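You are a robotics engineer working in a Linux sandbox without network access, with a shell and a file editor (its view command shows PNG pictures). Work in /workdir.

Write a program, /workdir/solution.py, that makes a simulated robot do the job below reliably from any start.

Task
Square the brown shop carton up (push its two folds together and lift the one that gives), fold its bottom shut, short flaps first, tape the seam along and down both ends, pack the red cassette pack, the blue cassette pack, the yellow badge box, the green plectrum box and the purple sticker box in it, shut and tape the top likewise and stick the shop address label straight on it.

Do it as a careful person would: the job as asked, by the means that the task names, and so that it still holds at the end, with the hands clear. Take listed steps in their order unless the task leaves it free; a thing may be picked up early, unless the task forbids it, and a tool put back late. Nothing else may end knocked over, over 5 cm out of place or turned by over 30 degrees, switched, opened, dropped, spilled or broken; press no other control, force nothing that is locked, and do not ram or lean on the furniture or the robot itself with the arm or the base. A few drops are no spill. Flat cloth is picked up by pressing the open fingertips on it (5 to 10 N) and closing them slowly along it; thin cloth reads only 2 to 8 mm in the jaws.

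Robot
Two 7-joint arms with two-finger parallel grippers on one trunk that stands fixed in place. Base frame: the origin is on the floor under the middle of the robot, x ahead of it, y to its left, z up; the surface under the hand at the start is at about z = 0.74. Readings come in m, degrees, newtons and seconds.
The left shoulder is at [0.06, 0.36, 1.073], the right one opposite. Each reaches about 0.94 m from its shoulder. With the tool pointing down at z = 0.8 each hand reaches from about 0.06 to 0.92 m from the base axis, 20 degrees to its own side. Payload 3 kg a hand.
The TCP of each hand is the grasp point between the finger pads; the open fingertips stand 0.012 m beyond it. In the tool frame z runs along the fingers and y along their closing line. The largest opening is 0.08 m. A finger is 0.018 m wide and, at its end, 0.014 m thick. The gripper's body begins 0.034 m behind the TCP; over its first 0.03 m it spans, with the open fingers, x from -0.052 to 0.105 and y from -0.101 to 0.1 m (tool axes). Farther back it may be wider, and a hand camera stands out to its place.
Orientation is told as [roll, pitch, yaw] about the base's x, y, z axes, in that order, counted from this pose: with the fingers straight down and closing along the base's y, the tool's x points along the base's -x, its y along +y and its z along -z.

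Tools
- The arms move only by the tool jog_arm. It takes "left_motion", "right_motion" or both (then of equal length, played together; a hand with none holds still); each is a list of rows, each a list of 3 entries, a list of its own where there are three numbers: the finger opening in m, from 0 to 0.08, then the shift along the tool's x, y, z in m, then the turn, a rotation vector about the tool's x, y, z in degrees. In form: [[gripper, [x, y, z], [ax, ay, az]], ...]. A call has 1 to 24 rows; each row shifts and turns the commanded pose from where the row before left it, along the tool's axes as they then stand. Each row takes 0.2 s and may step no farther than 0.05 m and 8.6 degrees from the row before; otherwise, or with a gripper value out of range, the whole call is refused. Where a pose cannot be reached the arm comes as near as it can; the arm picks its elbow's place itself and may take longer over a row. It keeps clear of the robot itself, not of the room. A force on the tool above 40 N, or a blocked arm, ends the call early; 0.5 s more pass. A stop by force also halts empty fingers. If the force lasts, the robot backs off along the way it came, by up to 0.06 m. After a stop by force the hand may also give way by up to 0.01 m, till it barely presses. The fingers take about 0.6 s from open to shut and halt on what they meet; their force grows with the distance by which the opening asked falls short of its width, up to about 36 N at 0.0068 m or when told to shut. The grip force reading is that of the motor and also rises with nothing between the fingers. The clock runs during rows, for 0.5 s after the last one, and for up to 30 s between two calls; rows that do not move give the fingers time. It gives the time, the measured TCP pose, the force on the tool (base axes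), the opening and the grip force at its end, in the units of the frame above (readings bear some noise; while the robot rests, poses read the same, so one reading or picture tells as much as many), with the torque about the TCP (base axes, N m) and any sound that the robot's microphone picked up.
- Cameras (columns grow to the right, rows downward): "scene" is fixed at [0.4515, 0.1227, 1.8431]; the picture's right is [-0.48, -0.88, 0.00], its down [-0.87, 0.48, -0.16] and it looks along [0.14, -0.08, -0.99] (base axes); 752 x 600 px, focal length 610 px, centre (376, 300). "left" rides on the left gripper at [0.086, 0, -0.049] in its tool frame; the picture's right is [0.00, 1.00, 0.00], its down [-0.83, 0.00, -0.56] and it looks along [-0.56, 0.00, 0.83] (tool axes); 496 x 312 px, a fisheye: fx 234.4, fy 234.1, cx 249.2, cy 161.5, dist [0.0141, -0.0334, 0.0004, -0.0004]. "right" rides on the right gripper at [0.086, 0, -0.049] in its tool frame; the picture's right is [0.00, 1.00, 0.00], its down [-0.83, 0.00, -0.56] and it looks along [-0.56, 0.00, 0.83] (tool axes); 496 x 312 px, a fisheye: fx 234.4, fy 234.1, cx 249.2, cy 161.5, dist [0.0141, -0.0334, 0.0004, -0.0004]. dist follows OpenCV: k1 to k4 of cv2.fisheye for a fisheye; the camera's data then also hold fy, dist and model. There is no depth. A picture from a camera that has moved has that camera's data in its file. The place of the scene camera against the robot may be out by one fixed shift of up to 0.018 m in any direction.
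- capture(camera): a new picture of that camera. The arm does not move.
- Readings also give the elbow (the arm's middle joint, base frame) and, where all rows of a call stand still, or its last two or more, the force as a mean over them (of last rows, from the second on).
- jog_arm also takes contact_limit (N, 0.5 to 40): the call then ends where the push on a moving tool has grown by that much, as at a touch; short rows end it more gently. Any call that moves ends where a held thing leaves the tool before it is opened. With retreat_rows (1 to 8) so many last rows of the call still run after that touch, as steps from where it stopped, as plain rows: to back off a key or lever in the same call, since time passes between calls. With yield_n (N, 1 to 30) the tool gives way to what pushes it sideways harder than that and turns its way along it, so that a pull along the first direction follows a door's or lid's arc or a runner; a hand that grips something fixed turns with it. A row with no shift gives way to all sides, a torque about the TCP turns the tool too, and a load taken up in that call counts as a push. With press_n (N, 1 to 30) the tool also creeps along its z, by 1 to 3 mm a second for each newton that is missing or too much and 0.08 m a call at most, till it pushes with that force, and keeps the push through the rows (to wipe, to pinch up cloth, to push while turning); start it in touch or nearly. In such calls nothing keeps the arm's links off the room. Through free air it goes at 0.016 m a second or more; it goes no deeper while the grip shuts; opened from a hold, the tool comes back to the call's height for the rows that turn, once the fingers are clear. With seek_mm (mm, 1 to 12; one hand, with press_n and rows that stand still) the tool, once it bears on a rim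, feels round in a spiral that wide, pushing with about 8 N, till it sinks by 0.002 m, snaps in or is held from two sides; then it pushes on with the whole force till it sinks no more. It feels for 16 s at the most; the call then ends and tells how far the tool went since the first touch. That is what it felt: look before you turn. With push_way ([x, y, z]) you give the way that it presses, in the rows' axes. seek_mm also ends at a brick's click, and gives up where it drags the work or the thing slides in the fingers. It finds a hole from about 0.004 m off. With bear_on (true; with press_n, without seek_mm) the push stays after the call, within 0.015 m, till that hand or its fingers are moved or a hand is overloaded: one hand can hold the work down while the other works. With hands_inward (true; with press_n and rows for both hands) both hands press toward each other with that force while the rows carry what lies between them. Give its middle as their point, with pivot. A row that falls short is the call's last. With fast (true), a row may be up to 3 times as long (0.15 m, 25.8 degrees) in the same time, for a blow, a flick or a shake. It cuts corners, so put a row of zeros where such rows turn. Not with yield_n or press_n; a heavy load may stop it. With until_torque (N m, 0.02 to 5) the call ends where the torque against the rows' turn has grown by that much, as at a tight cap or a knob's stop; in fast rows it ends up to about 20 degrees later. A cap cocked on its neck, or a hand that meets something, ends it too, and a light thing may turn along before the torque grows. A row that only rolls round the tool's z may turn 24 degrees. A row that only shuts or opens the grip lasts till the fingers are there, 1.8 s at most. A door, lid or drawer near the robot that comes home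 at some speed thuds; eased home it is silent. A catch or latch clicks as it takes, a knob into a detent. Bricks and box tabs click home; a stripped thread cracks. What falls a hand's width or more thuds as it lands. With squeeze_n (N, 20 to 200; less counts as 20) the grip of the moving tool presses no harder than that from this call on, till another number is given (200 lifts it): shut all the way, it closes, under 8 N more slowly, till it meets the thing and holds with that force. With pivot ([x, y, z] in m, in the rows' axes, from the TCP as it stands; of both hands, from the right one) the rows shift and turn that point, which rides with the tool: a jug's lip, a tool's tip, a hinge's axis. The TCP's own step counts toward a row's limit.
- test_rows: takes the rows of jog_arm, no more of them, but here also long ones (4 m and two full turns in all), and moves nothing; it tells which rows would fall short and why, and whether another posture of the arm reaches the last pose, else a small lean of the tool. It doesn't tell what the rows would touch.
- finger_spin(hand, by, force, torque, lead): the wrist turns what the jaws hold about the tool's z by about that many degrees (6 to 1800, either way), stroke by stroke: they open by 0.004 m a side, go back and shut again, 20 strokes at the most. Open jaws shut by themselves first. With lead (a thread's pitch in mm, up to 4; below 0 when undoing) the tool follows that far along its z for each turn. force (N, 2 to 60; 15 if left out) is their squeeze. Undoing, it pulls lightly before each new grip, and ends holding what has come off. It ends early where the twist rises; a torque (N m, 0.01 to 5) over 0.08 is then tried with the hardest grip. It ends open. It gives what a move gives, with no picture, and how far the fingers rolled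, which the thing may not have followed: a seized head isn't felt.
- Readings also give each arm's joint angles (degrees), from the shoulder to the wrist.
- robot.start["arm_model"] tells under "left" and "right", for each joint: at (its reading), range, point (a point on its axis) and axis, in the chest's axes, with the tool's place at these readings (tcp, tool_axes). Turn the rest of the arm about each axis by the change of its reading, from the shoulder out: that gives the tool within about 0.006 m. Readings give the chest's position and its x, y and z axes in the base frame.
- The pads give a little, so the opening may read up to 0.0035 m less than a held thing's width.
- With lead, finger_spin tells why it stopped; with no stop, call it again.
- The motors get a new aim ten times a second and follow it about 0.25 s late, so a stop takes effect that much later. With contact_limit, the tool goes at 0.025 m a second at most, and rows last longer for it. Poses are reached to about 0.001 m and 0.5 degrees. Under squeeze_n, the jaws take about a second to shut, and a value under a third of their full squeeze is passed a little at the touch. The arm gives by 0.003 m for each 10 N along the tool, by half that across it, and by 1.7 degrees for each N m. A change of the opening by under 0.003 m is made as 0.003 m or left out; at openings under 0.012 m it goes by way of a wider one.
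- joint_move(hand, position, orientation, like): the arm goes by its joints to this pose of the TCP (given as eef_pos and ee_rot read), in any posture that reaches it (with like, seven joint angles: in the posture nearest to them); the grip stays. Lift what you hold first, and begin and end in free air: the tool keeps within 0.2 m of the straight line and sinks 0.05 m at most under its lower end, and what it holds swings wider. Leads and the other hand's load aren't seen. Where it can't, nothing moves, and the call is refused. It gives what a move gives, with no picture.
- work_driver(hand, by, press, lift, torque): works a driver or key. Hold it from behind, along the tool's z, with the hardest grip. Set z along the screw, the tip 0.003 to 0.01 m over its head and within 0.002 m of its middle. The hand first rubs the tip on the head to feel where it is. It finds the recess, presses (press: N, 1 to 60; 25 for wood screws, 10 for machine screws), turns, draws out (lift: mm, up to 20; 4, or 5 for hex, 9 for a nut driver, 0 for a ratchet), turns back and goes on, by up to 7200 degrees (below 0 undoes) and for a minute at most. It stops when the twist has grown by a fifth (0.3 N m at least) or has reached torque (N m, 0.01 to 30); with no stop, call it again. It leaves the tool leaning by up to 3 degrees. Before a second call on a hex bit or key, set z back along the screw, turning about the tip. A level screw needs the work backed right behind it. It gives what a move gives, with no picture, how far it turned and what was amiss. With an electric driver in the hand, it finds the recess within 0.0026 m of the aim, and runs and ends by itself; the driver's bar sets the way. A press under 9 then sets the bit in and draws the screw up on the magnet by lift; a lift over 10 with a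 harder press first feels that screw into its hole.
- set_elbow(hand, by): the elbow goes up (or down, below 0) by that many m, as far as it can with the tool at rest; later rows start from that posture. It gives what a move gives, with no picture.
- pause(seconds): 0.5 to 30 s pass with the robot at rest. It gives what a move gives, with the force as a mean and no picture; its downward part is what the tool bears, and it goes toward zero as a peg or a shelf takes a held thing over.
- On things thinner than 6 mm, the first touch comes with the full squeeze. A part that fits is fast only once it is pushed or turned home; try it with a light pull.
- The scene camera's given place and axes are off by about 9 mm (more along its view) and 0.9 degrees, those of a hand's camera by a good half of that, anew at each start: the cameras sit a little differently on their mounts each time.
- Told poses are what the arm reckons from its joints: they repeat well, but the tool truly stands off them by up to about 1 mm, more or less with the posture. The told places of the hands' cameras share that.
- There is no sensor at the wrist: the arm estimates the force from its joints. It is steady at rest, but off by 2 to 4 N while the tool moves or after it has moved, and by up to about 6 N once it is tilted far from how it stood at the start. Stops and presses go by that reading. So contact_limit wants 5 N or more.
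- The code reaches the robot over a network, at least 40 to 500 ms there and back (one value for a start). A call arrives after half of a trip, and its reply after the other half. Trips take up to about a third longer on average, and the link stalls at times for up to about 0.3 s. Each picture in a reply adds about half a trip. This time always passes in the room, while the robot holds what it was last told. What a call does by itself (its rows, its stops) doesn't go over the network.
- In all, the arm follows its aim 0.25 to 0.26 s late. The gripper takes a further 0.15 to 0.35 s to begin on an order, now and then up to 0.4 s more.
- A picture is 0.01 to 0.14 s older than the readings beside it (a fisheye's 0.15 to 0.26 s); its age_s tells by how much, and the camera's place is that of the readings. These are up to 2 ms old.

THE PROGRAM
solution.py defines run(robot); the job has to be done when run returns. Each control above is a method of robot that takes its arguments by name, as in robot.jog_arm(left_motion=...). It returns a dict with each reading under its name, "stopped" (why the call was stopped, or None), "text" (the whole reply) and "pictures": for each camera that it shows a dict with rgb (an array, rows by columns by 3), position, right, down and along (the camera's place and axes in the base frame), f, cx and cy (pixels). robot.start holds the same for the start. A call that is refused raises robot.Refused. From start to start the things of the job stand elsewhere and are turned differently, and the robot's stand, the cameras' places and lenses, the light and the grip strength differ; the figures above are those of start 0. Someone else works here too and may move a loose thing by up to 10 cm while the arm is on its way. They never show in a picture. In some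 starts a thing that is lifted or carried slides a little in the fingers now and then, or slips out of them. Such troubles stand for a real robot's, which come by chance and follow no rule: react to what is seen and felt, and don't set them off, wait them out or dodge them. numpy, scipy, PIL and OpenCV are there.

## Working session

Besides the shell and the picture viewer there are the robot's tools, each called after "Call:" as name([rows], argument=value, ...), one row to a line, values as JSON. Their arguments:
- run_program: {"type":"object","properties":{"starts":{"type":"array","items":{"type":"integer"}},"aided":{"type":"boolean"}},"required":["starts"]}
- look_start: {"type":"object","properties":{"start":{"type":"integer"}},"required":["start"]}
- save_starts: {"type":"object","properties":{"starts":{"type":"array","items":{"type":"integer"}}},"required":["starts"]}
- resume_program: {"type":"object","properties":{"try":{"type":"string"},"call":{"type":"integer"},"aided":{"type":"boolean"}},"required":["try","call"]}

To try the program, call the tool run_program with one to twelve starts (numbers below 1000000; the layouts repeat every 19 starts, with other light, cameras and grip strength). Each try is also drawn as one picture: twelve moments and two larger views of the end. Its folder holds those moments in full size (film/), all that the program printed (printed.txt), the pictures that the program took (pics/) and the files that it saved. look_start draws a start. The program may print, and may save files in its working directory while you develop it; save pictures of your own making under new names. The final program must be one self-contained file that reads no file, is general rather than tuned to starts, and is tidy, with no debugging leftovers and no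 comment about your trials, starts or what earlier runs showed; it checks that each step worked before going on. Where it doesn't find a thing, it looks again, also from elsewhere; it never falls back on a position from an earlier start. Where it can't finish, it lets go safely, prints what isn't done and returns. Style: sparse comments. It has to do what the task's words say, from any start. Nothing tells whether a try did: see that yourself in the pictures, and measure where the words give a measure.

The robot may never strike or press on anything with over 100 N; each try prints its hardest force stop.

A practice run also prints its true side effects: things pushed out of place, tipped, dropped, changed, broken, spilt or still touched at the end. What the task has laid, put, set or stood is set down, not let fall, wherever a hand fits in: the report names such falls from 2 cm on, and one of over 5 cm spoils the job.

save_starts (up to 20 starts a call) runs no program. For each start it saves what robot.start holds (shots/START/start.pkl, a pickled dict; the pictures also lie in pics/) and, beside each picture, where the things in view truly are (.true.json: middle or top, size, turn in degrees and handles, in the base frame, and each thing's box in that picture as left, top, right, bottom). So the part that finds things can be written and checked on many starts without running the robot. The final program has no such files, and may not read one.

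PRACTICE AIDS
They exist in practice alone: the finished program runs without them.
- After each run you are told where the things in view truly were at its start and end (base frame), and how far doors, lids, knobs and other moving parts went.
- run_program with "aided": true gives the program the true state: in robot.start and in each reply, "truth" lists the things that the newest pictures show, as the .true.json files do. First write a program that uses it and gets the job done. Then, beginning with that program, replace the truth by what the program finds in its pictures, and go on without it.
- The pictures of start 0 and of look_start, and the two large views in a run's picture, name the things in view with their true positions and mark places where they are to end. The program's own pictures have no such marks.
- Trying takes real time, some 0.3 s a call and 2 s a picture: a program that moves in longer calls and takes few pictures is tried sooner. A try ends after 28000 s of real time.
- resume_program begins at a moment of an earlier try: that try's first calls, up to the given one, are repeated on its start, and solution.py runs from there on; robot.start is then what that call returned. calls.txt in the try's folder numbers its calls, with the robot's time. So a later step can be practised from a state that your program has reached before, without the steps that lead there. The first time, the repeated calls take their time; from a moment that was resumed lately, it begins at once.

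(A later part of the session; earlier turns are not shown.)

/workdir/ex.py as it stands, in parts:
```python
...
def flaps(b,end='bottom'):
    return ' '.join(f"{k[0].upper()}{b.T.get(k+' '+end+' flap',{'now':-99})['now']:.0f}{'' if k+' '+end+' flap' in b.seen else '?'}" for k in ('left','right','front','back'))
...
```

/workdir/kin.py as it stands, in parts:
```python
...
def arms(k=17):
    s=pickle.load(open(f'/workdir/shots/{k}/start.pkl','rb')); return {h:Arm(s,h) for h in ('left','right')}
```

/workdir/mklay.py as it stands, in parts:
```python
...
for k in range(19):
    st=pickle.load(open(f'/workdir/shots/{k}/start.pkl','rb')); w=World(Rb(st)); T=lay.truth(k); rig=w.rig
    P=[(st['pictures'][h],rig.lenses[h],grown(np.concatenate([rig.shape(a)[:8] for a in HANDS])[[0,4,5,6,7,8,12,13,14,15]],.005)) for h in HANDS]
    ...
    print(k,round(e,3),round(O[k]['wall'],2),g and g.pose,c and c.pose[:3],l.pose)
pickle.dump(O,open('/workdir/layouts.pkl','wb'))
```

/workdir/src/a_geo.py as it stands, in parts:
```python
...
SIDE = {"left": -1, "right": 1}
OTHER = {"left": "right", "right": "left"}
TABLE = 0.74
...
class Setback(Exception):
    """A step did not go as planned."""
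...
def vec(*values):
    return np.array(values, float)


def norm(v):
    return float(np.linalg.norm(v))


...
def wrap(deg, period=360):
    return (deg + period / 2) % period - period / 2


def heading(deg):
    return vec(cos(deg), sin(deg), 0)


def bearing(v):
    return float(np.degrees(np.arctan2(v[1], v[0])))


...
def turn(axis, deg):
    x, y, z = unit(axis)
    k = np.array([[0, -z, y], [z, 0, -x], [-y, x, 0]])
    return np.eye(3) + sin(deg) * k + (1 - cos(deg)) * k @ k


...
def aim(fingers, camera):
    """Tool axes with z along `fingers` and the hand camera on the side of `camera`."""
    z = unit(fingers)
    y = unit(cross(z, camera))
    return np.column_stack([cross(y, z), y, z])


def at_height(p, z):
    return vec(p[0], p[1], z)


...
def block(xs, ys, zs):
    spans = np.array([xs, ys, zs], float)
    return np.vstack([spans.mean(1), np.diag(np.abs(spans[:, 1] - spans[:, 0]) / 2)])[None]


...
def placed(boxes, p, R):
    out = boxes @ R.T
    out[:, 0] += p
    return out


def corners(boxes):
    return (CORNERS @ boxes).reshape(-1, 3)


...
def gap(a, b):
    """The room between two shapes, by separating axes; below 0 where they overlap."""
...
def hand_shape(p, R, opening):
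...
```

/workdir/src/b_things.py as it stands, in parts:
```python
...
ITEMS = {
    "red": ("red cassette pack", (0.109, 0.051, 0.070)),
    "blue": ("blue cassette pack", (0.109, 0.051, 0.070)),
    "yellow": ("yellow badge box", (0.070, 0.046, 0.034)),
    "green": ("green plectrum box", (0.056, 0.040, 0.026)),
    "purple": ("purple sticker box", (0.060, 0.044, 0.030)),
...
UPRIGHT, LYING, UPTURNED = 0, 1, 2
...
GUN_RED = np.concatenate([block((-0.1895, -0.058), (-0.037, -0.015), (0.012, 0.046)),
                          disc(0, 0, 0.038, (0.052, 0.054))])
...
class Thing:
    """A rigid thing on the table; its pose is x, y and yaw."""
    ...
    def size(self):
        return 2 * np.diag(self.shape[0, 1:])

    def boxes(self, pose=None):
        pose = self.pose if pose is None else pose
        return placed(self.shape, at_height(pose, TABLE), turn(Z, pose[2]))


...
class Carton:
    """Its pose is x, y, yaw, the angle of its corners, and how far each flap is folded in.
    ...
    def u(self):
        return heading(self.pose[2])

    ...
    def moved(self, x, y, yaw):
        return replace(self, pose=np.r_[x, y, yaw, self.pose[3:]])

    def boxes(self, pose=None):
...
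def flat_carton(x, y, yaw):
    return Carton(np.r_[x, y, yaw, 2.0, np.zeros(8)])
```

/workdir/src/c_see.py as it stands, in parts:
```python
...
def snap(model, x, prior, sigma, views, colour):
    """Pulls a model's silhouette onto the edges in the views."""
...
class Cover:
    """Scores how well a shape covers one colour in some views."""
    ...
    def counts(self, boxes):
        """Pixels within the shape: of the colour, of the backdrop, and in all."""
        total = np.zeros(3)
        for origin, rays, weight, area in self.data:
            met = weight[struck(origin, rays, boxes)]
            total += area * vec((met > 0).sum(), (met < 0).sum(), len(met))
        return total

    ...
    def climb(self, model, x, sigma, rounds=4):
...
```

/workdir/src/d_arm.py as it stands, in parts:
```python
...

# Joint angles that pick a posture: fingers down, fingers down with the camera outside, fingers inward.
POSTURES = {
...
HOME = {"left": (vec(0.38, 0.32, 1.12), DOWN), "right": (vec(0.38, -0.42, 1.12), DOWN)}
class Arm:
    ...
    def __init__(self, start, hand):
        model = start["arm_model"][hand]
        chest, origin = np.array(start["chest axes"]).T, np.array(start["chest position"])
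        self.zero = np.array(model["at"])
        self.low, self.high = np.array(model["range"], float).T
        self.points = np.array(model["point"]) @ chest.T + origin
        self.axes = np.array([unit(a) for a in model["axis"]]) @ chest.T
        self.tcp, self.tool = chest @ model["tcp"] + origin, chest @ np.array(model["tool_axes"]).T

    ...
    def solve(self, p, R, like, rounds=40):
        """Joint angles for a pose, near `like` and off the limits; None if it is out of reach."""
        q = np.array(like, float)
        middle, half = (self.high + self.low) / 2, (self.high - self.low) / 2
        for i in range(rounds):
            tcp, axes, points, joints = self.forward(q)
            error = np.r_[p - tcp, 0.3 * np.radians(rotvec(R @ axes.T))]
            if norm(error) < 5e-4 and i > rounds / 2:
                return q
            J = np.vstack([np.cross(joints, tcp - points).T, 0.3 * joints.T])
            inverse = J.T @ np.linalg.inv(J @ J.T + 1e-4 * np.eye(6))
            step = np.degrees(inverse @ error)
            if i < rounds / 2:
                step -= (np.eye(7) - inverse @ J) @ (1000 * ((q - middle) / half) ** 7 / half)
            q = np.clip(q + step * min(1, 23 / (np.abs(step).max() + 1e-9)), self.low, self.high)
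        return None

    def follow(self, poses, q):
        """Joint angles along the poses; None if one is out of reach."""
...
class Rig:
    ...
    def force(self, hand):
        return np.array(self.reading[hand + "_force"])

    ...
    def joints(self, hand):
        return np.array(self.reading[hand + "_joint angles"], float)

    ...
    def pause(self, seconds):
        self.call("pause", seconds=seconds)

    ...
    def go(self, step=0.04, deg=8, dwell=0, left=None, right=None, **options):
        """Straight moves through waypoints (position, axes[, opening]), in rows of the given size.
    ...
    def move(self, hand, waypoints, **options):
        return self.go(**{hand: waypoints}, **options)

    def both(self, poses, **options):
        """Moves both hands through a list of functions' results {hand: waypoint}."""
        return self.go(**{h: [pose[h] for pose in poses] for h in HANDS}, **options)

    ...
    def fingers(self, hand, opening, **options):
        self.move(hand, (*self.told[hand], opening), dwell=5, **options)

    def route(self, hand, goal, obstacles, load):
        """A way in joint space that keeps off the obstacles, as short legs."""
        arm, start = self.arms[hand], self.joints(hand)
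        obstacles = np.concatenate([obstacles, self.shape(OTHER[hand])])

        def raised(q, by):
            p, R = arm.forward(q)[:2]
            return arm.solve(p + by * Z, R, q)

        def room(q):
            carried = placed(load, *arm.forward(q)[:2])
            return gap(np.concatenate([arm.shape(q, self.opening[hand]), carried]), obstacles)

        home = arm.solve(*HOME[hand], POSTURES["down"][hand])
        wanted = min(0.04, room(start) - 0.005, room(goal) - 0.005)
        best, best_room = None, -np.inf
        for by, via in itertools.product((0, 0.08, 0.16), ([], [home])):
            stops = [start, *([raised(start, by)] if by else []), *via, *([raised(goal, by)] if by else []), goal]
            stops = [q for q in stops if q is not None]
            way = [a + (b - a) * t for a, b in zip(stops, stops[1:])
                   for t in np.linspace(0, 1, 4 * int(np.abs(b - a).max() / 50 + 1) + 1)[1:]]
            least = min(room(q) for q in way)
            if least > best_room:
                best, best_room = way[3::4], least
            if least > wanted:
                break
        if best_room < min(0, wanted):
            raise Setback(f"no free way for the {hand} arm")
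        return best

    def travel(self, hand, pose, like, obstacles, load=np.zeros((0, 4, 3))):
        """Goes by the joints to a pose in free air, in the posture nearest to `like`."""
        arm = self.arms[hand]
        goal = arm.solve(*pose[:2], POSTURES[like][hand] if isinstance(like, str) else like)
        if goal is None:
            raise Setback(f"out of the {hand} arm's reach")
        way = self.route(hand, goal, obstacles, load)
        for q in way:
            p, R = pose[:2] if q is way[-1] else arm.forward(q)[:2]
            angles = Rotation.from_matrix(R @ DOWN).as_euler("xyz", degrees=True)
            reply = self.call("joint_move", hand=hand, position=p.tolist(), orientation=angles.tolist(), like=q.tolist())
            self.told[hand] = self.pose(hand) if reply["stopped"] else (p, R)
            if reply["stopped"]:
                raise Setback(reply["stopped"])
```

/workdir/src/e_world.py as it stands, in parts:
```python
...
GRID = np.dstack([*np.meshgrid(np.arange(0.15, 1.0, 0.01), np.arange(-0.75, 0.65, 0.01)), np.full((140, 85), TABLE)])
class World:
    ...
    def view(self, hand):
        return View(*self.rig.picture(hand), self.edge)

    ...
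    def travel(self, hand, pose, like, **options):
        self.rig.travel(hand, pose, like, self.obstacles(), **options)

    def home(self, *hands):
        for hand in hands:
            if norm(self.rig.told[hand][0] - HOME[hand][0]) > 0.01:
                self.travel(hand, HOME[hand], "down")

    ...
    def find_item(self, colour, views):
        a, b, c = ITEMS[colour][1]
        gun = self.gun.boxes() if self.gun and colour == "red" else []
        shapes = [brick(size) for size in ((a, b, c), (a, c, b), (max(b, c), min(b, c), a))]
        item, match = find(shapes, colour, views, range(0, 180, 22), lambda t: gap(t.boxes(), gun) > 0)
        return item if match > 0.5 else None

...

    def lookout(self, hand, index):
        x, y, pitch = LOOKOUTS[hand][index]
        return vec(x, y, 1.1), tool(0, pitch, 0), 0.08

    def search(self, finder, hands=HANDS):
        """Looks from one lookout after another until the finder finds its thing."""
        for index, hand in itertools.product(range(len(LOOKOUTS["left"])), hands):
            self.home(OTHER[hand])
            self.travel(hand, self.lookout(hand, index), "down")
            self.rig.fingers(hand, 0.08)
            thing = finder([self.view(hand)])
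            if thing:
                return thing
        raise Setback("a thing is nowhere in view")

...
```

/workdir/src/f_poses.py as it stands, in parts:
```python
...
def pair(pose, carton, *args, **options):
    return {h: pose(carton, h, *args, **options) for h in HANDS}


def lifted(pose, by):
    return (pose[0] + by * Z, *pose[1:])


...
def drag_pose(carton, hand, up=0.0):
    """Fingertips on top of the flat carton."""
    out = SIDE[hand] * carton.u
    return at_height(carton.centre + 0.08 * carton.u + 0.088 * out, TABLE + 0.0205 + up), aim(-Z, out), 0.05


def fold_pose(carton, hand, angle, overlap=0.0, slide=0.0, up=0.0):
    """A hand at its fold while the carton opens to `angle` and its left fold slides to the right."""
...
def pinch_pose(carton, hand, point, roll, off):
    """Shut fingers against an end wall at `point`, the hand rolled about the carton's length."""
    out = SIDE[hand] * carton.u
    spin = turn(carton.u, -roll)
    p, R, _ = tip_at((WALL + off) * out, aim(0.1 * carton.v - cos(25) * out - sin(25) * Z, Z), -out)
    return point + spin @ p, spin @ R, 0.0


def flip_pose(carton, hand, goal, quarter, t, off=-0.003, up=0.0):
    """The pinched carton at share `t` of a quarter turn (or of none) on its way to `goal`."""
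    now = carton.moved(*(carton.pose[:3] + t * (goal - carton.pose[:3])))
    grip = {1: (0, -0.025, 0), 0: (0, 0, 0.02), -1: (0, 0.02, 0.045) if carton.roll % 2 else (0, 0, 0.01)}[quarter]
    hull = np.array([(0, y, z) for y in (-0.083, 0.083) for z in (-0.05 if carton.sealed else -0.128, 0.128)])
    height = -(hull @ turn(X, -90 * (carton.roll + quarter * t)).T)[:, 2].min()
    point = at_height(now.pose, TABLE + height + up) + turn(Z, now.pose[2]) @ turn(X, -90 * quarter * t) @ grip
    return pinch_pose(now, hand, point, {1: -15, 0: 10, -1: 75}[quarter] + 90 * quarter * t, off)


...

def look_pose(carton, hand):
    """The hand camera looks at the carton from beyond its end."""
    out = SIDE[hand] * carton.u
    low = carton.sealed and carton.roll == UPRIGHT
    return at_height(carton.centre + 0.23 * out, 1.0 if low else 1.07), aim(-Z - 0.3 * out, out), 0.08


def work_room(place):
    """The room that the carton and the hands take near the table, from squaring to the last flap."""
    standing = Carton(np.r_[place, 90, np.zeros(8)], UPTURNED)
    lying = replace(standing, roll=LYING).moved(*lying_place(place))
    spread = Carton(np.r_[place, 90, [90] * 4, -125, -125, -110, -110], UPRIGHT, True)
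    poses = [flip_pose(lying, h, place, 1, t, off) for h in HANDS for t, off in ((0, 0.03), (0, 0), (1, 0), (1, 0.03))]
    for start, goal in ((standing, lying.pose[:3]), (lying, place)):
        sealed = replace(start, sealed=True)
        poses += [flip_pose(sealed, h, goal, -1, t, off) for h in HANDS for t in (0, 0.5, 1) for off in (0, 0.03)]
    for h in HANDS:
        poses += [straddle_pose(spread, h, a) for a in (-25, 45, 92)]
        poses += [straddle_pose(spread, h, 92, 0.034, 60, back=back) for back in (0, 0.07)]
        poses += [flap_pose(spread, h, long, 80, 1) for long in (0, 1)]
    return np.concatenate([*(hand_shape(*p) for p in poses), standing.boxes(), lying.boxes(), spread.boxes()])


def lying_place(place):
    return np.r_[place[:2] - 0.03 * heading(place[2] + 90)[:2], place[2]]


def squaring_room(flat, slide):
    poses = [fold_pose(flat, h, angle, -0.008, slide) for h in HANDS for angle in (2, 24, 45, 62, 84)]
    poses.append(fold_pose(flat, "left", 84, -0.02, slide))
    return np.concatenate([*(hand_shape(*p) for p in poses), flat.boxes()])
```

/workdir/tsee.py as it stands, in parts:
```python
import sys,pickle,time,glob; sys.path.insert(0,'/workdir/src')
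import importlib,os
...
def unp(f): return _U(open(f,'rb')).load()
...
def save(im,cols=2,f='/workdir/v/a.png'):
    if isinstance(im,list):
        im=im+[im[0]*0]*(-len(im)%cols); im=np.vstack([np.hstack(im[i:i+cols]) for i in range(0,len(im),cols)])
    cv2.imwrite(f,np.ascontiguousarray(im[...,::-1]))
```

```bash
cd /workdir/src; python3 - <<'E'
s=open('f_poses.py').read()
s=s.replace("{1: -15, 0: 10, -1: 75}","{1: -22, 0: 10, -1: 68}")
a=s.index("def look_pose("); b=s.index("def work_room(")
s=s[:a]+'''def look_pose(carton, hand, posture):
    """The hand camera looks at the carton from beyond its end."""
    if posture == "inward":
        return (*pinch_pose(carton, hand, carton.centre + 0.17 * Z, 15, 0.085)[:2], 0.0)
    out = SIDE[hand] * carton.u
    low = carton.sealed and carton.roll == UPRIGHT
    return at_height(carton.centre + 0.23 * out, 1.0 if low else 1.07), aim(-Z - 0.3 * out, out), 0.08


'''+s[b:]
open('f_poses.py','w').write(s)
s=open('d_arm.py').read()
a=s.index("# Joint angles that pick"); b=s.index("HOME =")
s=s[:a]+'''# Joint angles that pick a posture: fingers down, fingers inward from the side, and holding the gun up.
POSTURES = {
    "down": {"left": (0, -5, 10, 130, 0, 50, 42), "right": (10, -5, 0, 130, 0, 50, 24)},
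    "inward": {"left": (-10, -12, 22, 152, 95, 60, 46), "right": (10, -12, -22, 152, 70, 60, 46)},
    "gun": {"right": (20, -42, 3, 164, -146, 37, -34)},
}
'''+s[b:]
s=s.replace('''        model = start["arm_model"][hand]
''','''        self.hand, model = hand, start["arm_model"][hand]
''')
s=s.replace('''        q = np.array(like, float)
        middle''','''        q = np.array(POSTURES[like][self.hand] if isinstance(like, str) else like, float)
        if isinstance(like, str) and like == "down":
            q[6] = wrap(q[6] - SIDE[self.hand] * bearing(-R[:, 0]) + 45) - 45
        middle''')
s=s.replace('''arm.solve(*HOME[hand], POSTURES["down"][hand])''','''arm.solve(*HOME[hand], "down")''').replace('''POSTURES[like][hand] if isinstance(like, str) else like)
        if goal''','''like)
        if goal''')
s=s.replace('''        way = self.route(hand, goal, obstacles, load)
''','''        if len(pose) > 2 and pose[2] != self.opening[hand]:
            self.fingers(hand, pose[2])
        if np.abs(goal - self.joints(hand)).max() < 2:
            return self.move(hand, pose[:2])
        way = self.route(hand, goal, obstacles, load)
''')
s=s.replace('''"""Moves both hands through a list of functions' results {hand: waypoint}."""''','''"""Moves both hands through a list of {hand: waypoint}."""''')
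open('d_arm.py','w').write(s)
s=open('e_world.py').read()
s=s.replace('''            self.rig.fingers(hand, 0.08)
            thing''','''            thing''')
s=s.replace('''    def lookout(self''','''    def fit_carton(self, views, guesses, slack):
        """The best of some guesses at the carton, fitted to the views; `slack` is for corners and flaps."""
        def fit(guess, reach):
            cover = Cover(views, guess.boxes(), "card", reach)
            pose, _ = cover.climb(guess.boxes, guess.pose, np.r_[reach, reach, 300 * reach, slack[0], np.zeros(8)])
            sigma = np.r_[0.01, 0.01, 4, slack]
            pose, _ = cover.climb(guess.boxes, pose, np.where(np.arange(12) < 3, sigma, sigma * (sigma > 4)), rounds=3)
            pose, _ = snap(guess.boxes, pose, np.r_[pose[:3], guess.pose[3:]], sigma, views, "card")
            return cover.match(guess.boxes(pose)), replace(guess, pose=pose)

        for reach in (0.03, 0.12):
            match, carton = max((fit(guess, reach) for guess in guesses), key=lambda result: result[0])
            if match > 0.85:
                break
        if match < 0.7:
            raise Setback("the carton does not look as it should")
        self.carton = carton
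        return match

    def lookout(self''')
open('e_world.py','w').write(s)
E
cat > g_items.py <<'E'
from f_poses import *
# ---------------------------------------------------------------- handling the items

SOFT_GRIP, FULL_GRIP = 20, 200


@dataclass
class Grasp:
    """How a hand takes an item: the camera's bearing from the item's length, and the hand's lean."""
    hand: str
    side: int
    roll: float
    pitch: float
    offset: float

    @property
    def fits_carton(self):
        return self.side % 180 == 0 and self.roll == 0 and abs(self.pitch) < 12 and self.offset >= 0

    def width(self, item):
        return item.size[1 if self.side % 180 == 0 else 0]

    def pose(self, item):
        camera = heading(item.pose[2] + self.side)
        R = aim(-Z, camera)
        tall = item.size[2] > 0.045
        point = item.foot + (item.size[2] - (0.01 if tall else 0.002)) * Z
        if self.side % 180 == 0 and item.size[0] < 0.09:
            point += self.offset * item.size[0] * camera
        opening = min(0.08, self.width(item) + 0.016)
        return point, turn(R[:, 0], self.roll) @ turn(R[:, 1], self.pitch) @ R, opening


def backed(pose, by):
    return (pose[0] - by * pose[1][:, 2], *pose[1:])


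class Handler(World):
    """Picks items up and sets them down."""

    def __init__(self, robot):
        super().__init__(robot)
        self.held = None
        self.keep_free = np.zeros((0, 4, 3))

    def can_reach(self, hand, pose, obstacles, room=0.004):
        """Whether the hand gets to a pose, coming along its fingers."""
        way = [backed(pose, by) for by in (0.09, 0.03, 0)]
        if gap(np.concatenate([hand_shape(*p) for p in way]), obstacles) < room:
            return False
        arm = self.rig.arms[hand]
        q = arm.solve(*way[0][:2], "down")
        path = q is not None and arm.follow(way, q)
        return bool(path) and all(arm.slack(q) > 5 and gap(arm.shape(q, 0)[-3:], obstacles) > 0.01 for q in path)

    def grasps(self, colour, item):
        """The ways to take an item, best first."""
        near = "left" if item.pose[1] > -0.03 else "right"

        def cost(g):
            camera_away = heading(item.pose[2] + g.side) @ (X + SIDE[g.hand] * -Y)
            return 4 * (not g.fits_carton) + 2 * (g.hand != near) + (g.roll ** 2 + g.pitch ** 2) / 150 + camera_away / 4

        options = itertools.product(HANDS, (0, 180, 90, 270), (0, -9, 9), (0, -9, 9, -20, 20), (0.29, -0.1))
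        obstacles = self.obstacles(colour)
        for grasp in sorted((Grasp(*option) for option in options), key=cost):
            if grasp.width(item) < 0.072 and self.can_reach(grasp.hand, grasp.pose(item), obstacles):
                yield grasp

    def refind(self, colour, views=()):
        item = views and self.find_item(colour, views)
        self.items[colour] = item or self.search(lambda v: self.find_item(colour, v))
        return self.items[colour]

    def pick(self, colour):
        """Takes an item, after a last look from just above it."""
        rig = self.rig
        for _ in range(4):
            item = self.items[colour]
            grasp = next(self.grasps(colour, item), None)
            if grasp is None:
                self.refind(colour)
                raise Setback(f"no room to grip the {ITEMS[colour][0]}")
            hand = grasp.hand
            self.home(OTHER[hand])
            self.travel(hand, (*backed(grasp.pose(item), 0.09)[:2], 0.08), "down")
            seen = self.refind(colour, [self.view(hand)])
            seen.pose[2] = item.pose[2] + wrap(seen.pose[2] - item.pose[2], 180)
            if norm((seen.pose - item.pose) / (0.008, 0.008, 8)) < 1 and np.allclose(seen.size, item.size):
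                break
        else:
            raise Setback(f"the {ITEMS[colour][0]} keeps moving")
        pose = grasp.pose(seen)
        rig.move(hand, backed(pose, 0.05), step=0.014, dwell=2)
        if rig.move(hand, pose, step=0.01, contact_limit=10):
            raise Setback("the fingers met something on their way down")
        rig.fingers(hand, 0.0, squeeze_n=SOFT_GRIP)
        self.held = colour, grasp, placed(seen.boxes(), -pose[1].T @ pose[0], pose[1].T)
        self.check_hold()
        rig.shift(hand, 0.015 * Z, step=0.005, dwell=2)
        self.check_hold()
        rig.shift(hand, 0.065 * Z, step=0.015)
        self.check_hold()
        return grasp

    def check_hold(self):
        colour, grasp, _ = self.held
        if abs(self.rig.width(grasp.hand) - grasp.width(self.items[colour])) > 0.007:
            raise Setback(f"the {ITEMS[colour][0]} is not in the fingers")

    def carry(self, pose):
        colour, grasp, load = self.held
        self.rig.travel(grasp.hand, pose[:2], "down", self.obstacles(colour), load)
        self.check_hold()

    def let_go(self, clear):
        colour, grasp, _ = self.held
        rig, hand = self.rig, grasp.hand
        rig.fingers(hand, min(0.08, grasp.width(self.items[colour]) + clear))
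        self.held = None
        rig.move(hand, backed(rig.told[hand], 0.04), step=0.012)

    def parking_spot(self):
        """A free place for the held item, from which it can be taken for packing."""
        colour, grasp, _ = self.held
        item, obstacles = self.items[colour], self.obstacles(colour)
        free = cv2.distanceTransform(self.bare.astype(np.uint8), cv2.DIST_L2, 3) * 0.01
        cells = GRID[::2, ::2][(free > 0.6 * item.size[0] + 0.01)[::2, ::2]]
        cells = cells[(cells[:, 0] < 0.8) & (cells[:, 1] * SIDE[grasp.hand] < 0.3)]
        cells = cells[np.argsort(np.linalg.norm(cells - item.foot, axis=1))]
        for room, cell in itertools.product((0.035, 0.015), cells):
            for yaw in (0, 90):
                spot = replace(item, pose=np.r_[cell[:2], item.pose[2] + wrap(yaw - item.pose[2], 180)])
                shape = spot.boxes()
                if gap(shape, obstacles[1:]) < room or gap(shape, self.keep_free) < room / 2:
                    continue
                again = (Grasp(grasp.hand, side, 0, 0, 0.29).pose(spot) for side in (0, 180))
                if self.can_reach(grasp.hand, grasp.pose(spot), obstacles) and any(
                        self.can_reach(grasp.hand, pose, obstacles, 0.008) for pose in again):
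                    return spot
        raise Setback("there is no free place on the table")

    def set_down(self, spot):
        colour, grasp, _ = self.held
        pose = grasp.pose(spot)[:2]
        self.carry(lifted(pose, 0.08))
        self.rig.move(grasp.hand, lifted(pose, 0.025), step=0.014)
        self.rig.move(grasp.hand, lifted(pose, -0.001), step=0.006, contact_limit=8)
        self.let_go(0.016)
        self.items[colour] = spot
        self.rig.move(grasp.hand, (*backed(pose, 0.1), 0.08), dwell=2)
        self.refind(colour, [self.view(grasp.hand)])

    def park(self, colour):
        self.pick(colour)
        self.set_down(self.parking_spot())

    def withdraw(self, hand):
        """Backs a hand off and up, gently, into free air."""
        rig = self.rig
        for _ in range(4):
            rig.told[hand] = rig.pose(hand)
            if gap(hand_shape(*rig.told[hand], rig.width(hand)), self.obstacles()) > 0.06:
                return
            try:
                rig.move(hand, backed(rig.told[hand], 0.025), step=0.01, contact_limit=15)
                rig.shift(hand, 0.06 * Z, step=0.01, contact_limit=15)
            except Setback as setback:
                print(f"while backing off: {setback}")

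    def drop_task(self):
        """After a setback: sets a held item down, or looks for it if it is gone."""
        if not self.held:
            return
        colour, grasp, _ = self.held
        try:
            self.check_hold()
        except Setback:
            self.rig.fingers(grasp.hand, min(0.08, self.rig.width(grasp.hand) + 0.012))
            self.held = None
            self.withdraw(grasp.hand)
            self.rig.fingers(grasp.hand, 0.08)
            self.refind(colour, [self.view(grasp.hand)])
            return
        self.rig.told[grasp.hand] = self.rig.pose(grasp.hand)
        self.rig.shift(grasp.hand, 0.1 * Z, step=0.01)
        self.set_down(self.parking_spot())
E
cat > h_carton.py <<'E'
from g_items import *
# ---------------------------------------------------------------- squaring and turning the carton

# How far the fingers push past the folds at each angle: hard until the carton gives, then lightly.
OPENING_ARC = ((2, 0.011), (5, 0.011), (10, 0.007), (16, 0.005), (24, 0.003), (35, 0.003), (45, 0.002),
               (55, 0.002), (60, 0.002), (65, 0.001), (70, 0.001), (75, 0.001), (80, 0.001), (84, 0.001))


def low_part(boxes):
    return boxes[corners(boxes).reshape(len(boxes), 8, 3)[..., 2].min(1) < TABLE + 0.1]


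def sheet(carton):
    return placed(block((-0.11, 0.27), (-0.129, 0.129), (0, 0.012)), at_height(carton.pose, TABLE), turn(Z, carton.pose[2]))


def between(a, b, t):
    """A flat carton on its way from a to b, turning about its middle."""
    yaw = a.pose[2] + t * (b.pose[2] - a.pose[2])
    middle = (1 - t) * (a.centre + 0.08 * a.u) + t * (b.centre + 0.08 * b.u)
    return a.moved(*(middle - 0.08 * heading(yaw))[:2], yaw)


class Folder(Handler):
    """Squares the carton up, turns it over and works its flaps."""

    def __init__(self, robot):
        super().__init__(robot)
        self.place = self.flat_place = None
        self.slide = 0.0

    def standing_things(self):
        return self.obstacles("carton", *ITEMS)[2:]

    def plan(self):
        """Chooses where to work: within both arms' reach, on the table, and clear of gun and feeder."""
        fixed, options = self.standing_things(), []
        for yaw in (-90, -97, -83):
            room = low_part(work_room(vec(0, 0, yaw)))
            for x, y in itertools.product(np.arange(0.44, 0.57, 0.015), np.arange(-0.14, 0.021, 0.02)):
                place = vec(x, y, yaw)
                if x > self.edge + 0.1 + abs(yaw + 90) * 0.002:
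                    shape = placed(room, at_height(place, 0), np.eye(3))
                    clear = min(gap(shape, fixed), 0.03)
                    if clear > -0.02:
                        options.append((norm((place - (0.49, -0.05, -90)) / (0.06, 0.07, 6)) - 100 * clear, place, shape))
        best = None
        for cost, place, shape in sorted(options, key=lambda option: option[0])[:25]:
            for slide in (0.143, 0.07, 0.0):
                flat = flat_carton(*lying_place(place) - np.r_[slide * heading(place[2])[:2], 0])
                squaring = low_part(squaring_room(flat, slide))
                room = np.concatenate([shape, squaring])
                in_the_way = sum(gap(room, item.boxes()) < 0.012 for item in self.items.values())
                total = cost - 150 * min(gap(squaring, fixed), 0.02) + 0.4 * in_the_way
                if best is None or total < best[0]:
                    best = total, place, flat, slide, room
        if best is None:
            raise Setback("there is no room to work on the carton")
        _, self.place, self.flat_place, self.slide, self.keep_free = best

    def drag_way(self):
        """Stops for the flat carton on its way to its place, clear of gun and feeder, and the room it sweeps."""
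        fixed, start, goal = self.standing_things(), self.carton, self.flat_place
        best = None
        shifts = sorted(itertools.product((0, -0.04, 0.04, -0.08), (0, -0.05, 0.05)), key=norm)
        for shift, share in itertools.product(shifts, (0.5, 0.0, 1.0)):
            via = between(start, goal, 0.5)
            via = between(start, goal, share).moved(*(via.pose[:2] + shift), between(start, goal, share).pose[2])
            if (via.centre + 0.08 * via.u)[0] < self.edge + 0.07:
                continue
            way = [between(a, b, t) for a, b in ((start, via), (via, goal)) for t in np.linspace(0, 1, 7)[1:]]
            room = np.concatenate([sheet(c) for c in way])
            clear = min(gap(room, fixed), gap(sheet(start), fixed), 0.015) - 0.02 * norm(shift) - 0.001 * (share != 0.5)
            if best is None or clear > best[0]:
                best = clear, way, room
        return best[1:]

    def clear_room(self):
        """Sets aside the items that stand where the carton or the hands will be."""
        working = self.keep_free
        if self.carton.pose[3] < 20:
            self.keep_free = np.concatenate([working, self.drag_way()[1]])
        try:
            for colour in ITEMS:
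                if colour in self.items and gap(self.items[colour].boxes(), self.keep_free) < 0.006:
                    self.park(colour)
        finally:
            self.keep_free = working

    def see_flat_carton(self):
        """Looks from above the folds; gives the views."""
        for h in HANDS:
            self.travel(h, (*lifted(backed(drag_pose(self.carton, h), 0), 0.25)[:2], 0.06), "down")
        self.rig.both([{h: (self.rig.told[h][0] + 0.06 * SIDE[h] * self.carton.u, self.rig.told[h][1]) for h in HANDS}], dwell=1)
        views = [self.view(h) for h in HANDS]
        self.fit_carton(views, [self.carton], np.zeros(9))
        return views

    def drag(self):
        """Slides the flat carton to its place with the fingertips on top of it."""
        rig = self.rig
        for _ in range(4):
            self.clear_room()
            before = self.carton
            self.update_items(self.see_flat_carton())
            if norm((self.carton.pose - self.flat_place.pose)[:3] / (0.008, 0.008, 2.5)) < 1:
                return
            way, room = self.drag_way()
            if norm(self.carton.centre - before.centre) > 0.01 or any(gap(room, t.boxes()) < 0.003 for t in self.items.values()):
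                continue
            rig.both([pair(drag_pose, self.carton, up) for up in (0.1, 0.03)])
            rig.both([pair(drag_pose, self.carton)], step=0.006, dwell=1)
            rig.both([pair(drag_pose, c) for c in way], step=0.012, deg=3, dwell=1)
            self.carton = way[-1]
            rig.both([pair(drag_pose, self.carton, up) for up in (0.02, 0.12)])
        raise Setback("the flat carton is not at its place")

    def update_items(self, views):
        """Follows items that somebody has moved."""
        for colour, item in self.items.items():
            shape = item.boxes()
            good, bad, _ = Cover(views, shape, colour, 0.02).counts(shape)
            if bad > 0.5 * good + 20:
                self.items[colour] = self.find_item(colour, views) or item

    def see_carton(self, hands=HANDS, posture="down", guesses=None, corner=2, bottom=2, top=2):
        """Looks at the squared carton; the numbers say how unsure its corners and flaps are, in degrees."""
        for h in hands:
            self.travel(h, look_pose(self.carton, h, posture), posture)
        self.rig.pause(0.5)
        views = [self.view(h) for h in hands]
        slack = np.r_[corner, [0 if self.carton.sealed else bottom] * 4, [top] * 4]
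        self.fit_carton(views, guesses or [self.carton], slack)
        return views

    def open_up(self):
        """Pushes the folds together, lifts the right one, and bends the corners past square."""
        rig, carton = self.rig, self.carton
        rig.both([pair(fold_pose, carton, 2, -0.008, 0, up) for up in (0.1, 0.02)], step=0.03)
        level = self.feel_table(pair(fold_pose, carton, 2, -0.008))

        def folds(angle, overlap):
            return {h: fold_pose(carton, h, angle, overlap, self.slide, level[h]) for h in HANDS}

        rig.both([folds(2, -0.008), folds(*OPENING_ARC[0])], step=0.004, dwell=1)
        self.carton = replace(carton, pose=np.r_[carton.pose[:2] + self.slide * carton.u[:2], carton.pose[2], 60, carton.pose[4:]])
        rig.both([folds(*point) for point in OPENING_ARC[1:]], step=0.008, deg=4)
        p, R = rig.told["left"]
        rig.move("left", [(p - 0.015 * carton.u + 0.01 * Z, R), (p - 0.06 * carton.u + 0.16 * Z, R)], step=0.015)
        self.bend_corners(86, 134, 3)

    def feel_table(self, poses):
        """How much higher than expected each hand finds the table."""
        rig, level = self.rig, {}
        before = {h: rig.force(h)[2] for h in HANDS}
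        for depth in (0.002, 0.004, 0.006):
            rig.go(step=0.004, dwell=2, **{h: (at_height(poses[h][0], TABLE + 0.012 - depth), *poses[h][1:])
                                          for h in HANDS if h not in level})
            for h in HANDS:
                if h not in level and (abs(rig.force(h)[2] - before[h]) > 4 or depth > 0.005):
                    level[h] = rig.pose(h)[0][2] - TABLE - 0.0122
            if len(level) == 2:
                return level

    def bend_corners(self, start, most, seconds):
        def finger(angle):
            return fold_pose(self.carton, "right", angle, up=-0.002)

        rig = self.rig
        rig.move("right", [finger(a) for a in np.linspace(start, most, 12)], step=0.01)
        rig.pause(seconds)
        rig.move("right", [finger(a) for a in np.linspace(most, 85, 10)], step=0.01)
        rig.shift("right", 0.05 * self.carton.u + 0.06 * Z, step=0.012)
        self.carton.pose[3] = 85

    def square(self):
        if self.carton.pose[3] < 20:
            self.drag()
            self.open_up()
        for _ in range(4):
            self.see_carton(corner=30)
            angle = self.carton.pose[3]
            if abs(angle - 90) < 8:
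                return
            if angle < 20:
                raise Setback("the carton has fallen flat again")
            self.rig.move("right", lifted(fold_pose(self.carton, "right", angle, -0.02), 0.05))
            self.rig.move("right", fold_pose(self.carton, "right", angle, -0.006, up=-0.004), step=0.01)
            self.bend_corners(angle, 134, 6)
        raise Setback("the carton does not stay square")

    def flip(self, quarter):
        """Pinches the end walls and gives the carton a quarter turn (or none) just off the table."""
        rig, carton = self.rig, self.carton
        roll = (carton.roll + quarter) % 4
        goal = lying_place(self.place) if roll % 2 else self.place

        def at(t, **options):
            return pair(flip_pose, carton, goal, quarter, t, **options)

        rig.both([at(0, off=0.05, up=0.08), at(0, off=0.03)], deg=7)
        rig.both([at(0)], step=0.004, dwell=2)
        up = 0.006 if quarter else 0.0005
        after = replace(carton.moved(*goal), roll=roll)
        try:
            rig.both([at(0, up=0.7 * up), *(at(t, up=up) for t in np.linspace(0, 1, 19)), at(1, up=0.001)],
                     step=0.012, deg=5.1, dwell=2)
            self.carton = after
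        finally:
            rig.both([{h: (rig.told[h][0] + 0.035 * SIDE[h] * after.u, rig.told[h][1]) for h in HANDS}], step=0.008)
        rig.both([pair(look_pose, after, "inward")], step=0.03, deg=6)
        self.see_carton(posture="inward", guesses=[after, replace(after, roll=carton.roll)], corner=6, bottom=4, top=4)

    def turn_to(self, roll):
        """Turns the carton until it stands that way up at its place."""
        self.see_carton(posture="inward", guesses=[replace(self.carton, roll=(self.carton.roll + k) % 4) for k in (0, 1, -1)], corner=6)
        for _ in range(9):
            if self.carton.roll != roll:
                self.flip(1 if self.carton.roll < roll else -1)
            elif norm((self.carton.pose[:3] - self.place) / (0.018, 0.018, 6)) > 1:
                self.flip(0)
            else:
                return
        raise Setback("the carton keeps slipping from the fingers")
E
cd /workdir; cat > /tmp/m.py <<'E'
import sys; sys.path.insert(0,'/workdir')
from tsee import *
O=unp('/workdir/layouts.pkl')
for k,e in {9:.42,12:.32,14:.27,15:.222,17:.32}.items(): O[k]['edge']=e
O[2]['gun']=Thing(GUN_RED,vec(.78,-.42,25)); O[15]['gun']=O[7]['gun']
for k in O:
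    if O[k]['wall']==.55: O[k]['wall']=max(.56,max(t.pose[1] for t in O[k]['items'].values())+.2)
pickle.dump(O,open('/workdir/layouts2.pkl','wb'))
class Rb:
    Refused=Exception
    def __init__(s,st): s.start=st
S=330; W=int(1.5*S); H=int(0.85*S); M=np.full((H*5,W*4,3),255,np.uint8)
for k,L in O.items():
    t0=time.time(); j=Folder(Rb(pickle.load(open(f'/workdir/shots/{k}/start.pkl','rb')))); j.__dict__.update(L)
    j.bare=(GRID[...,0]>j.edge)&(GRID[...,1]<j.wall-.12)&(GRID[...,0]<.8)
    o=vec(k%4*W,k//4*H); px=lambda P:(o+np.column_stack([(0.75-P[:,1])*S,(1.05-P[:,0])*S])).astype(np.int32)
    def dr(B,col,f=1):
        for b in B: cv2.polylines(M,[cv2.convexHull(px(corners(b[None])))],True,col,f)
    j.plan(); way,room=j.drag_way(); fx=j.standing_things(); s=f"{k} {j.place} slide {j.slide} clear {gap(j.keep_free,fx):.3f} drag {gap(room,fx):.3f}"
    dr(j.keep_free,(200,200,200)); dr(room,(255,220,170)); dr(fx,(0,0,0),2); dr(sheet(j.carton),(160,90,30),2); cv2.line(M,*px(np.array([[j.edge,.7],[j.edge,-.7]])).tolist(),(0,0,0)); cv2.putText(M,str(k),px(np.array([[.98,.73]]))[0].tolist(),0,.6,(0,0,0),2)
    C=dict(red=(255,0,0),blue=(0,0,255),yellow=(220,200,0),green=(0,160,0),purple=(160,0,160)); work=j.keep_free; j.keep_free=np.concatenate([work,room])
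    for c,t in list(j.items.items()):
        dr(t.boxes(),C[c],1)
        if gap(t.boxes(),j.keep_free)<.006:
            g=next(j.grasps(c,t),None)
            if not g: s+=f' NOGRASP {c}'; continue
            j.held=c,g,None
            try: j.items[c]=j.parking_spot(); s+=f' park {c[0]}{g.hand[0]}'
            except Setback: s+=f' NOSPOT {c}'
    for c,t in j.items.items(): dr(t.boxes(),C[c],3)
    j.carton=Carton(np.r_[j.place,90,[90]*4,-66,-66,-57,-57],0,True); s+=' |'
    for c in ITEMS:
        g=next(j.grasps(c,j.items[c]),None); s+=f' {c[0]}:'+(f'{g.hand[0]}{"" if g.fits_carton else "*"}' if g else 'NONE'); j.items.pop(c)
    print(s,round(time.time()-t0))
save(M)
E
python3 /tmp/m.py
```

```text
0 [  0.455   0.    -90.   ] slide 0.143 clear 0.031 drag 0.006 park rl park bl park yl | r:l b:l y:l g:l p:l* 1
1 [  0.485  -0.06  -90.   ] slide 0.143 clear 0.077 drag 0.090 park rl park bl | r:l b:l y:l g:l p:r 1
2 [  0.53  -0.06 -90.  ] slide 0.143 clear 0.088 drag 0.052 park rl | r:l b:l y:l g:l p:r 1
3 [  0.44  -0.12 -90.  ] slide 0.143 clear 0.032 drag 0.037 park rl | r:l b:l y:l g:l p:r 1
4 [  0.455  -0.08  -90.   ] slide 0.143 clear 0.031 drag 0.021 park rl | r:l b:l y:r g:l p:r 1
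5 [  0.44  -0.06 -90.  ] slide 0.0 clear 0.058 drag 0.047 park rl | r:l b:l y:l* g:r* p:r 1
6 [  0.44  -0.08 -90.  ] slide 0.143 clear 0.032 drag 0.054 park rl park bl | r:l b:l y:l g:l* p:NONE 1
7 [  0.44  -0.14 -83.  ] slide 0.07 clear 0.021 drag 0.035 | r:NONE b:r y:NONE g:NONE p:NONE 1
8 [  0.53  -0.06 -90.  ] slide 0.143 clear 0.074 drag 0.024 park rl park gl | r:l b:l y:l g:l p:r 1
9 [  0.56  -0.14 -90.  ] slide 0.0 clear 0.003 drag 0.018 park rl | r:l b:l y:l g:l* p:NONE 1
10 [  0.44  -0.08 -90.  ] slide 0.143 clear 0.037 drag 0.084 park rl park bl | r:l b:l y:r g:l p:r 1
11 [  0.53  -0.08 -90.  ] slide 0.07 clear 0.087 drag 0.055 park bl park yl | r:l b:l y:l g:l* p:r 1
12 [  0.455  -0.06  -90.   ] slide 0.0 clear 0.024 drag 0.063 park rl park bl | r:l b:r* y:NONE g:l p:r 1
13 [  0.53  -0.06 -90.  ] slide 0.143 clear 0.074 drag 0.085 park rl | r:l b:l y:NONE g:l p:r* 2
14 [  0.44   0.02 -90.  ] slide 0.143 clear -0.008 drag 0.029 park rl park bl | r:l b:l y:l* g:l p:r 1
15 [  0.455  -0.14  -83.   ] slide 0.143 clear 0.025 drag 0.034 NOGRASP red park gr | r:NONE b:r y:l* g:l p:r* 1
16 [  0.455  -0.04  -90.   ] slide 0.07 clear 0.038 drag 0.040 park rl | r:l* b:l y:l g:l p:r 1
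17 [  0.485  -0.08  -90.   ] slide 0.143 clear 0.032 drag 0.074 | r:l b:l y:l g:l p:r 1
18 [  0.53  -0.1  -90.  ] slide 0.07 clear 0.043 drag 0.030 park rl | r:l b:l y:r* g:l p:r 1
```

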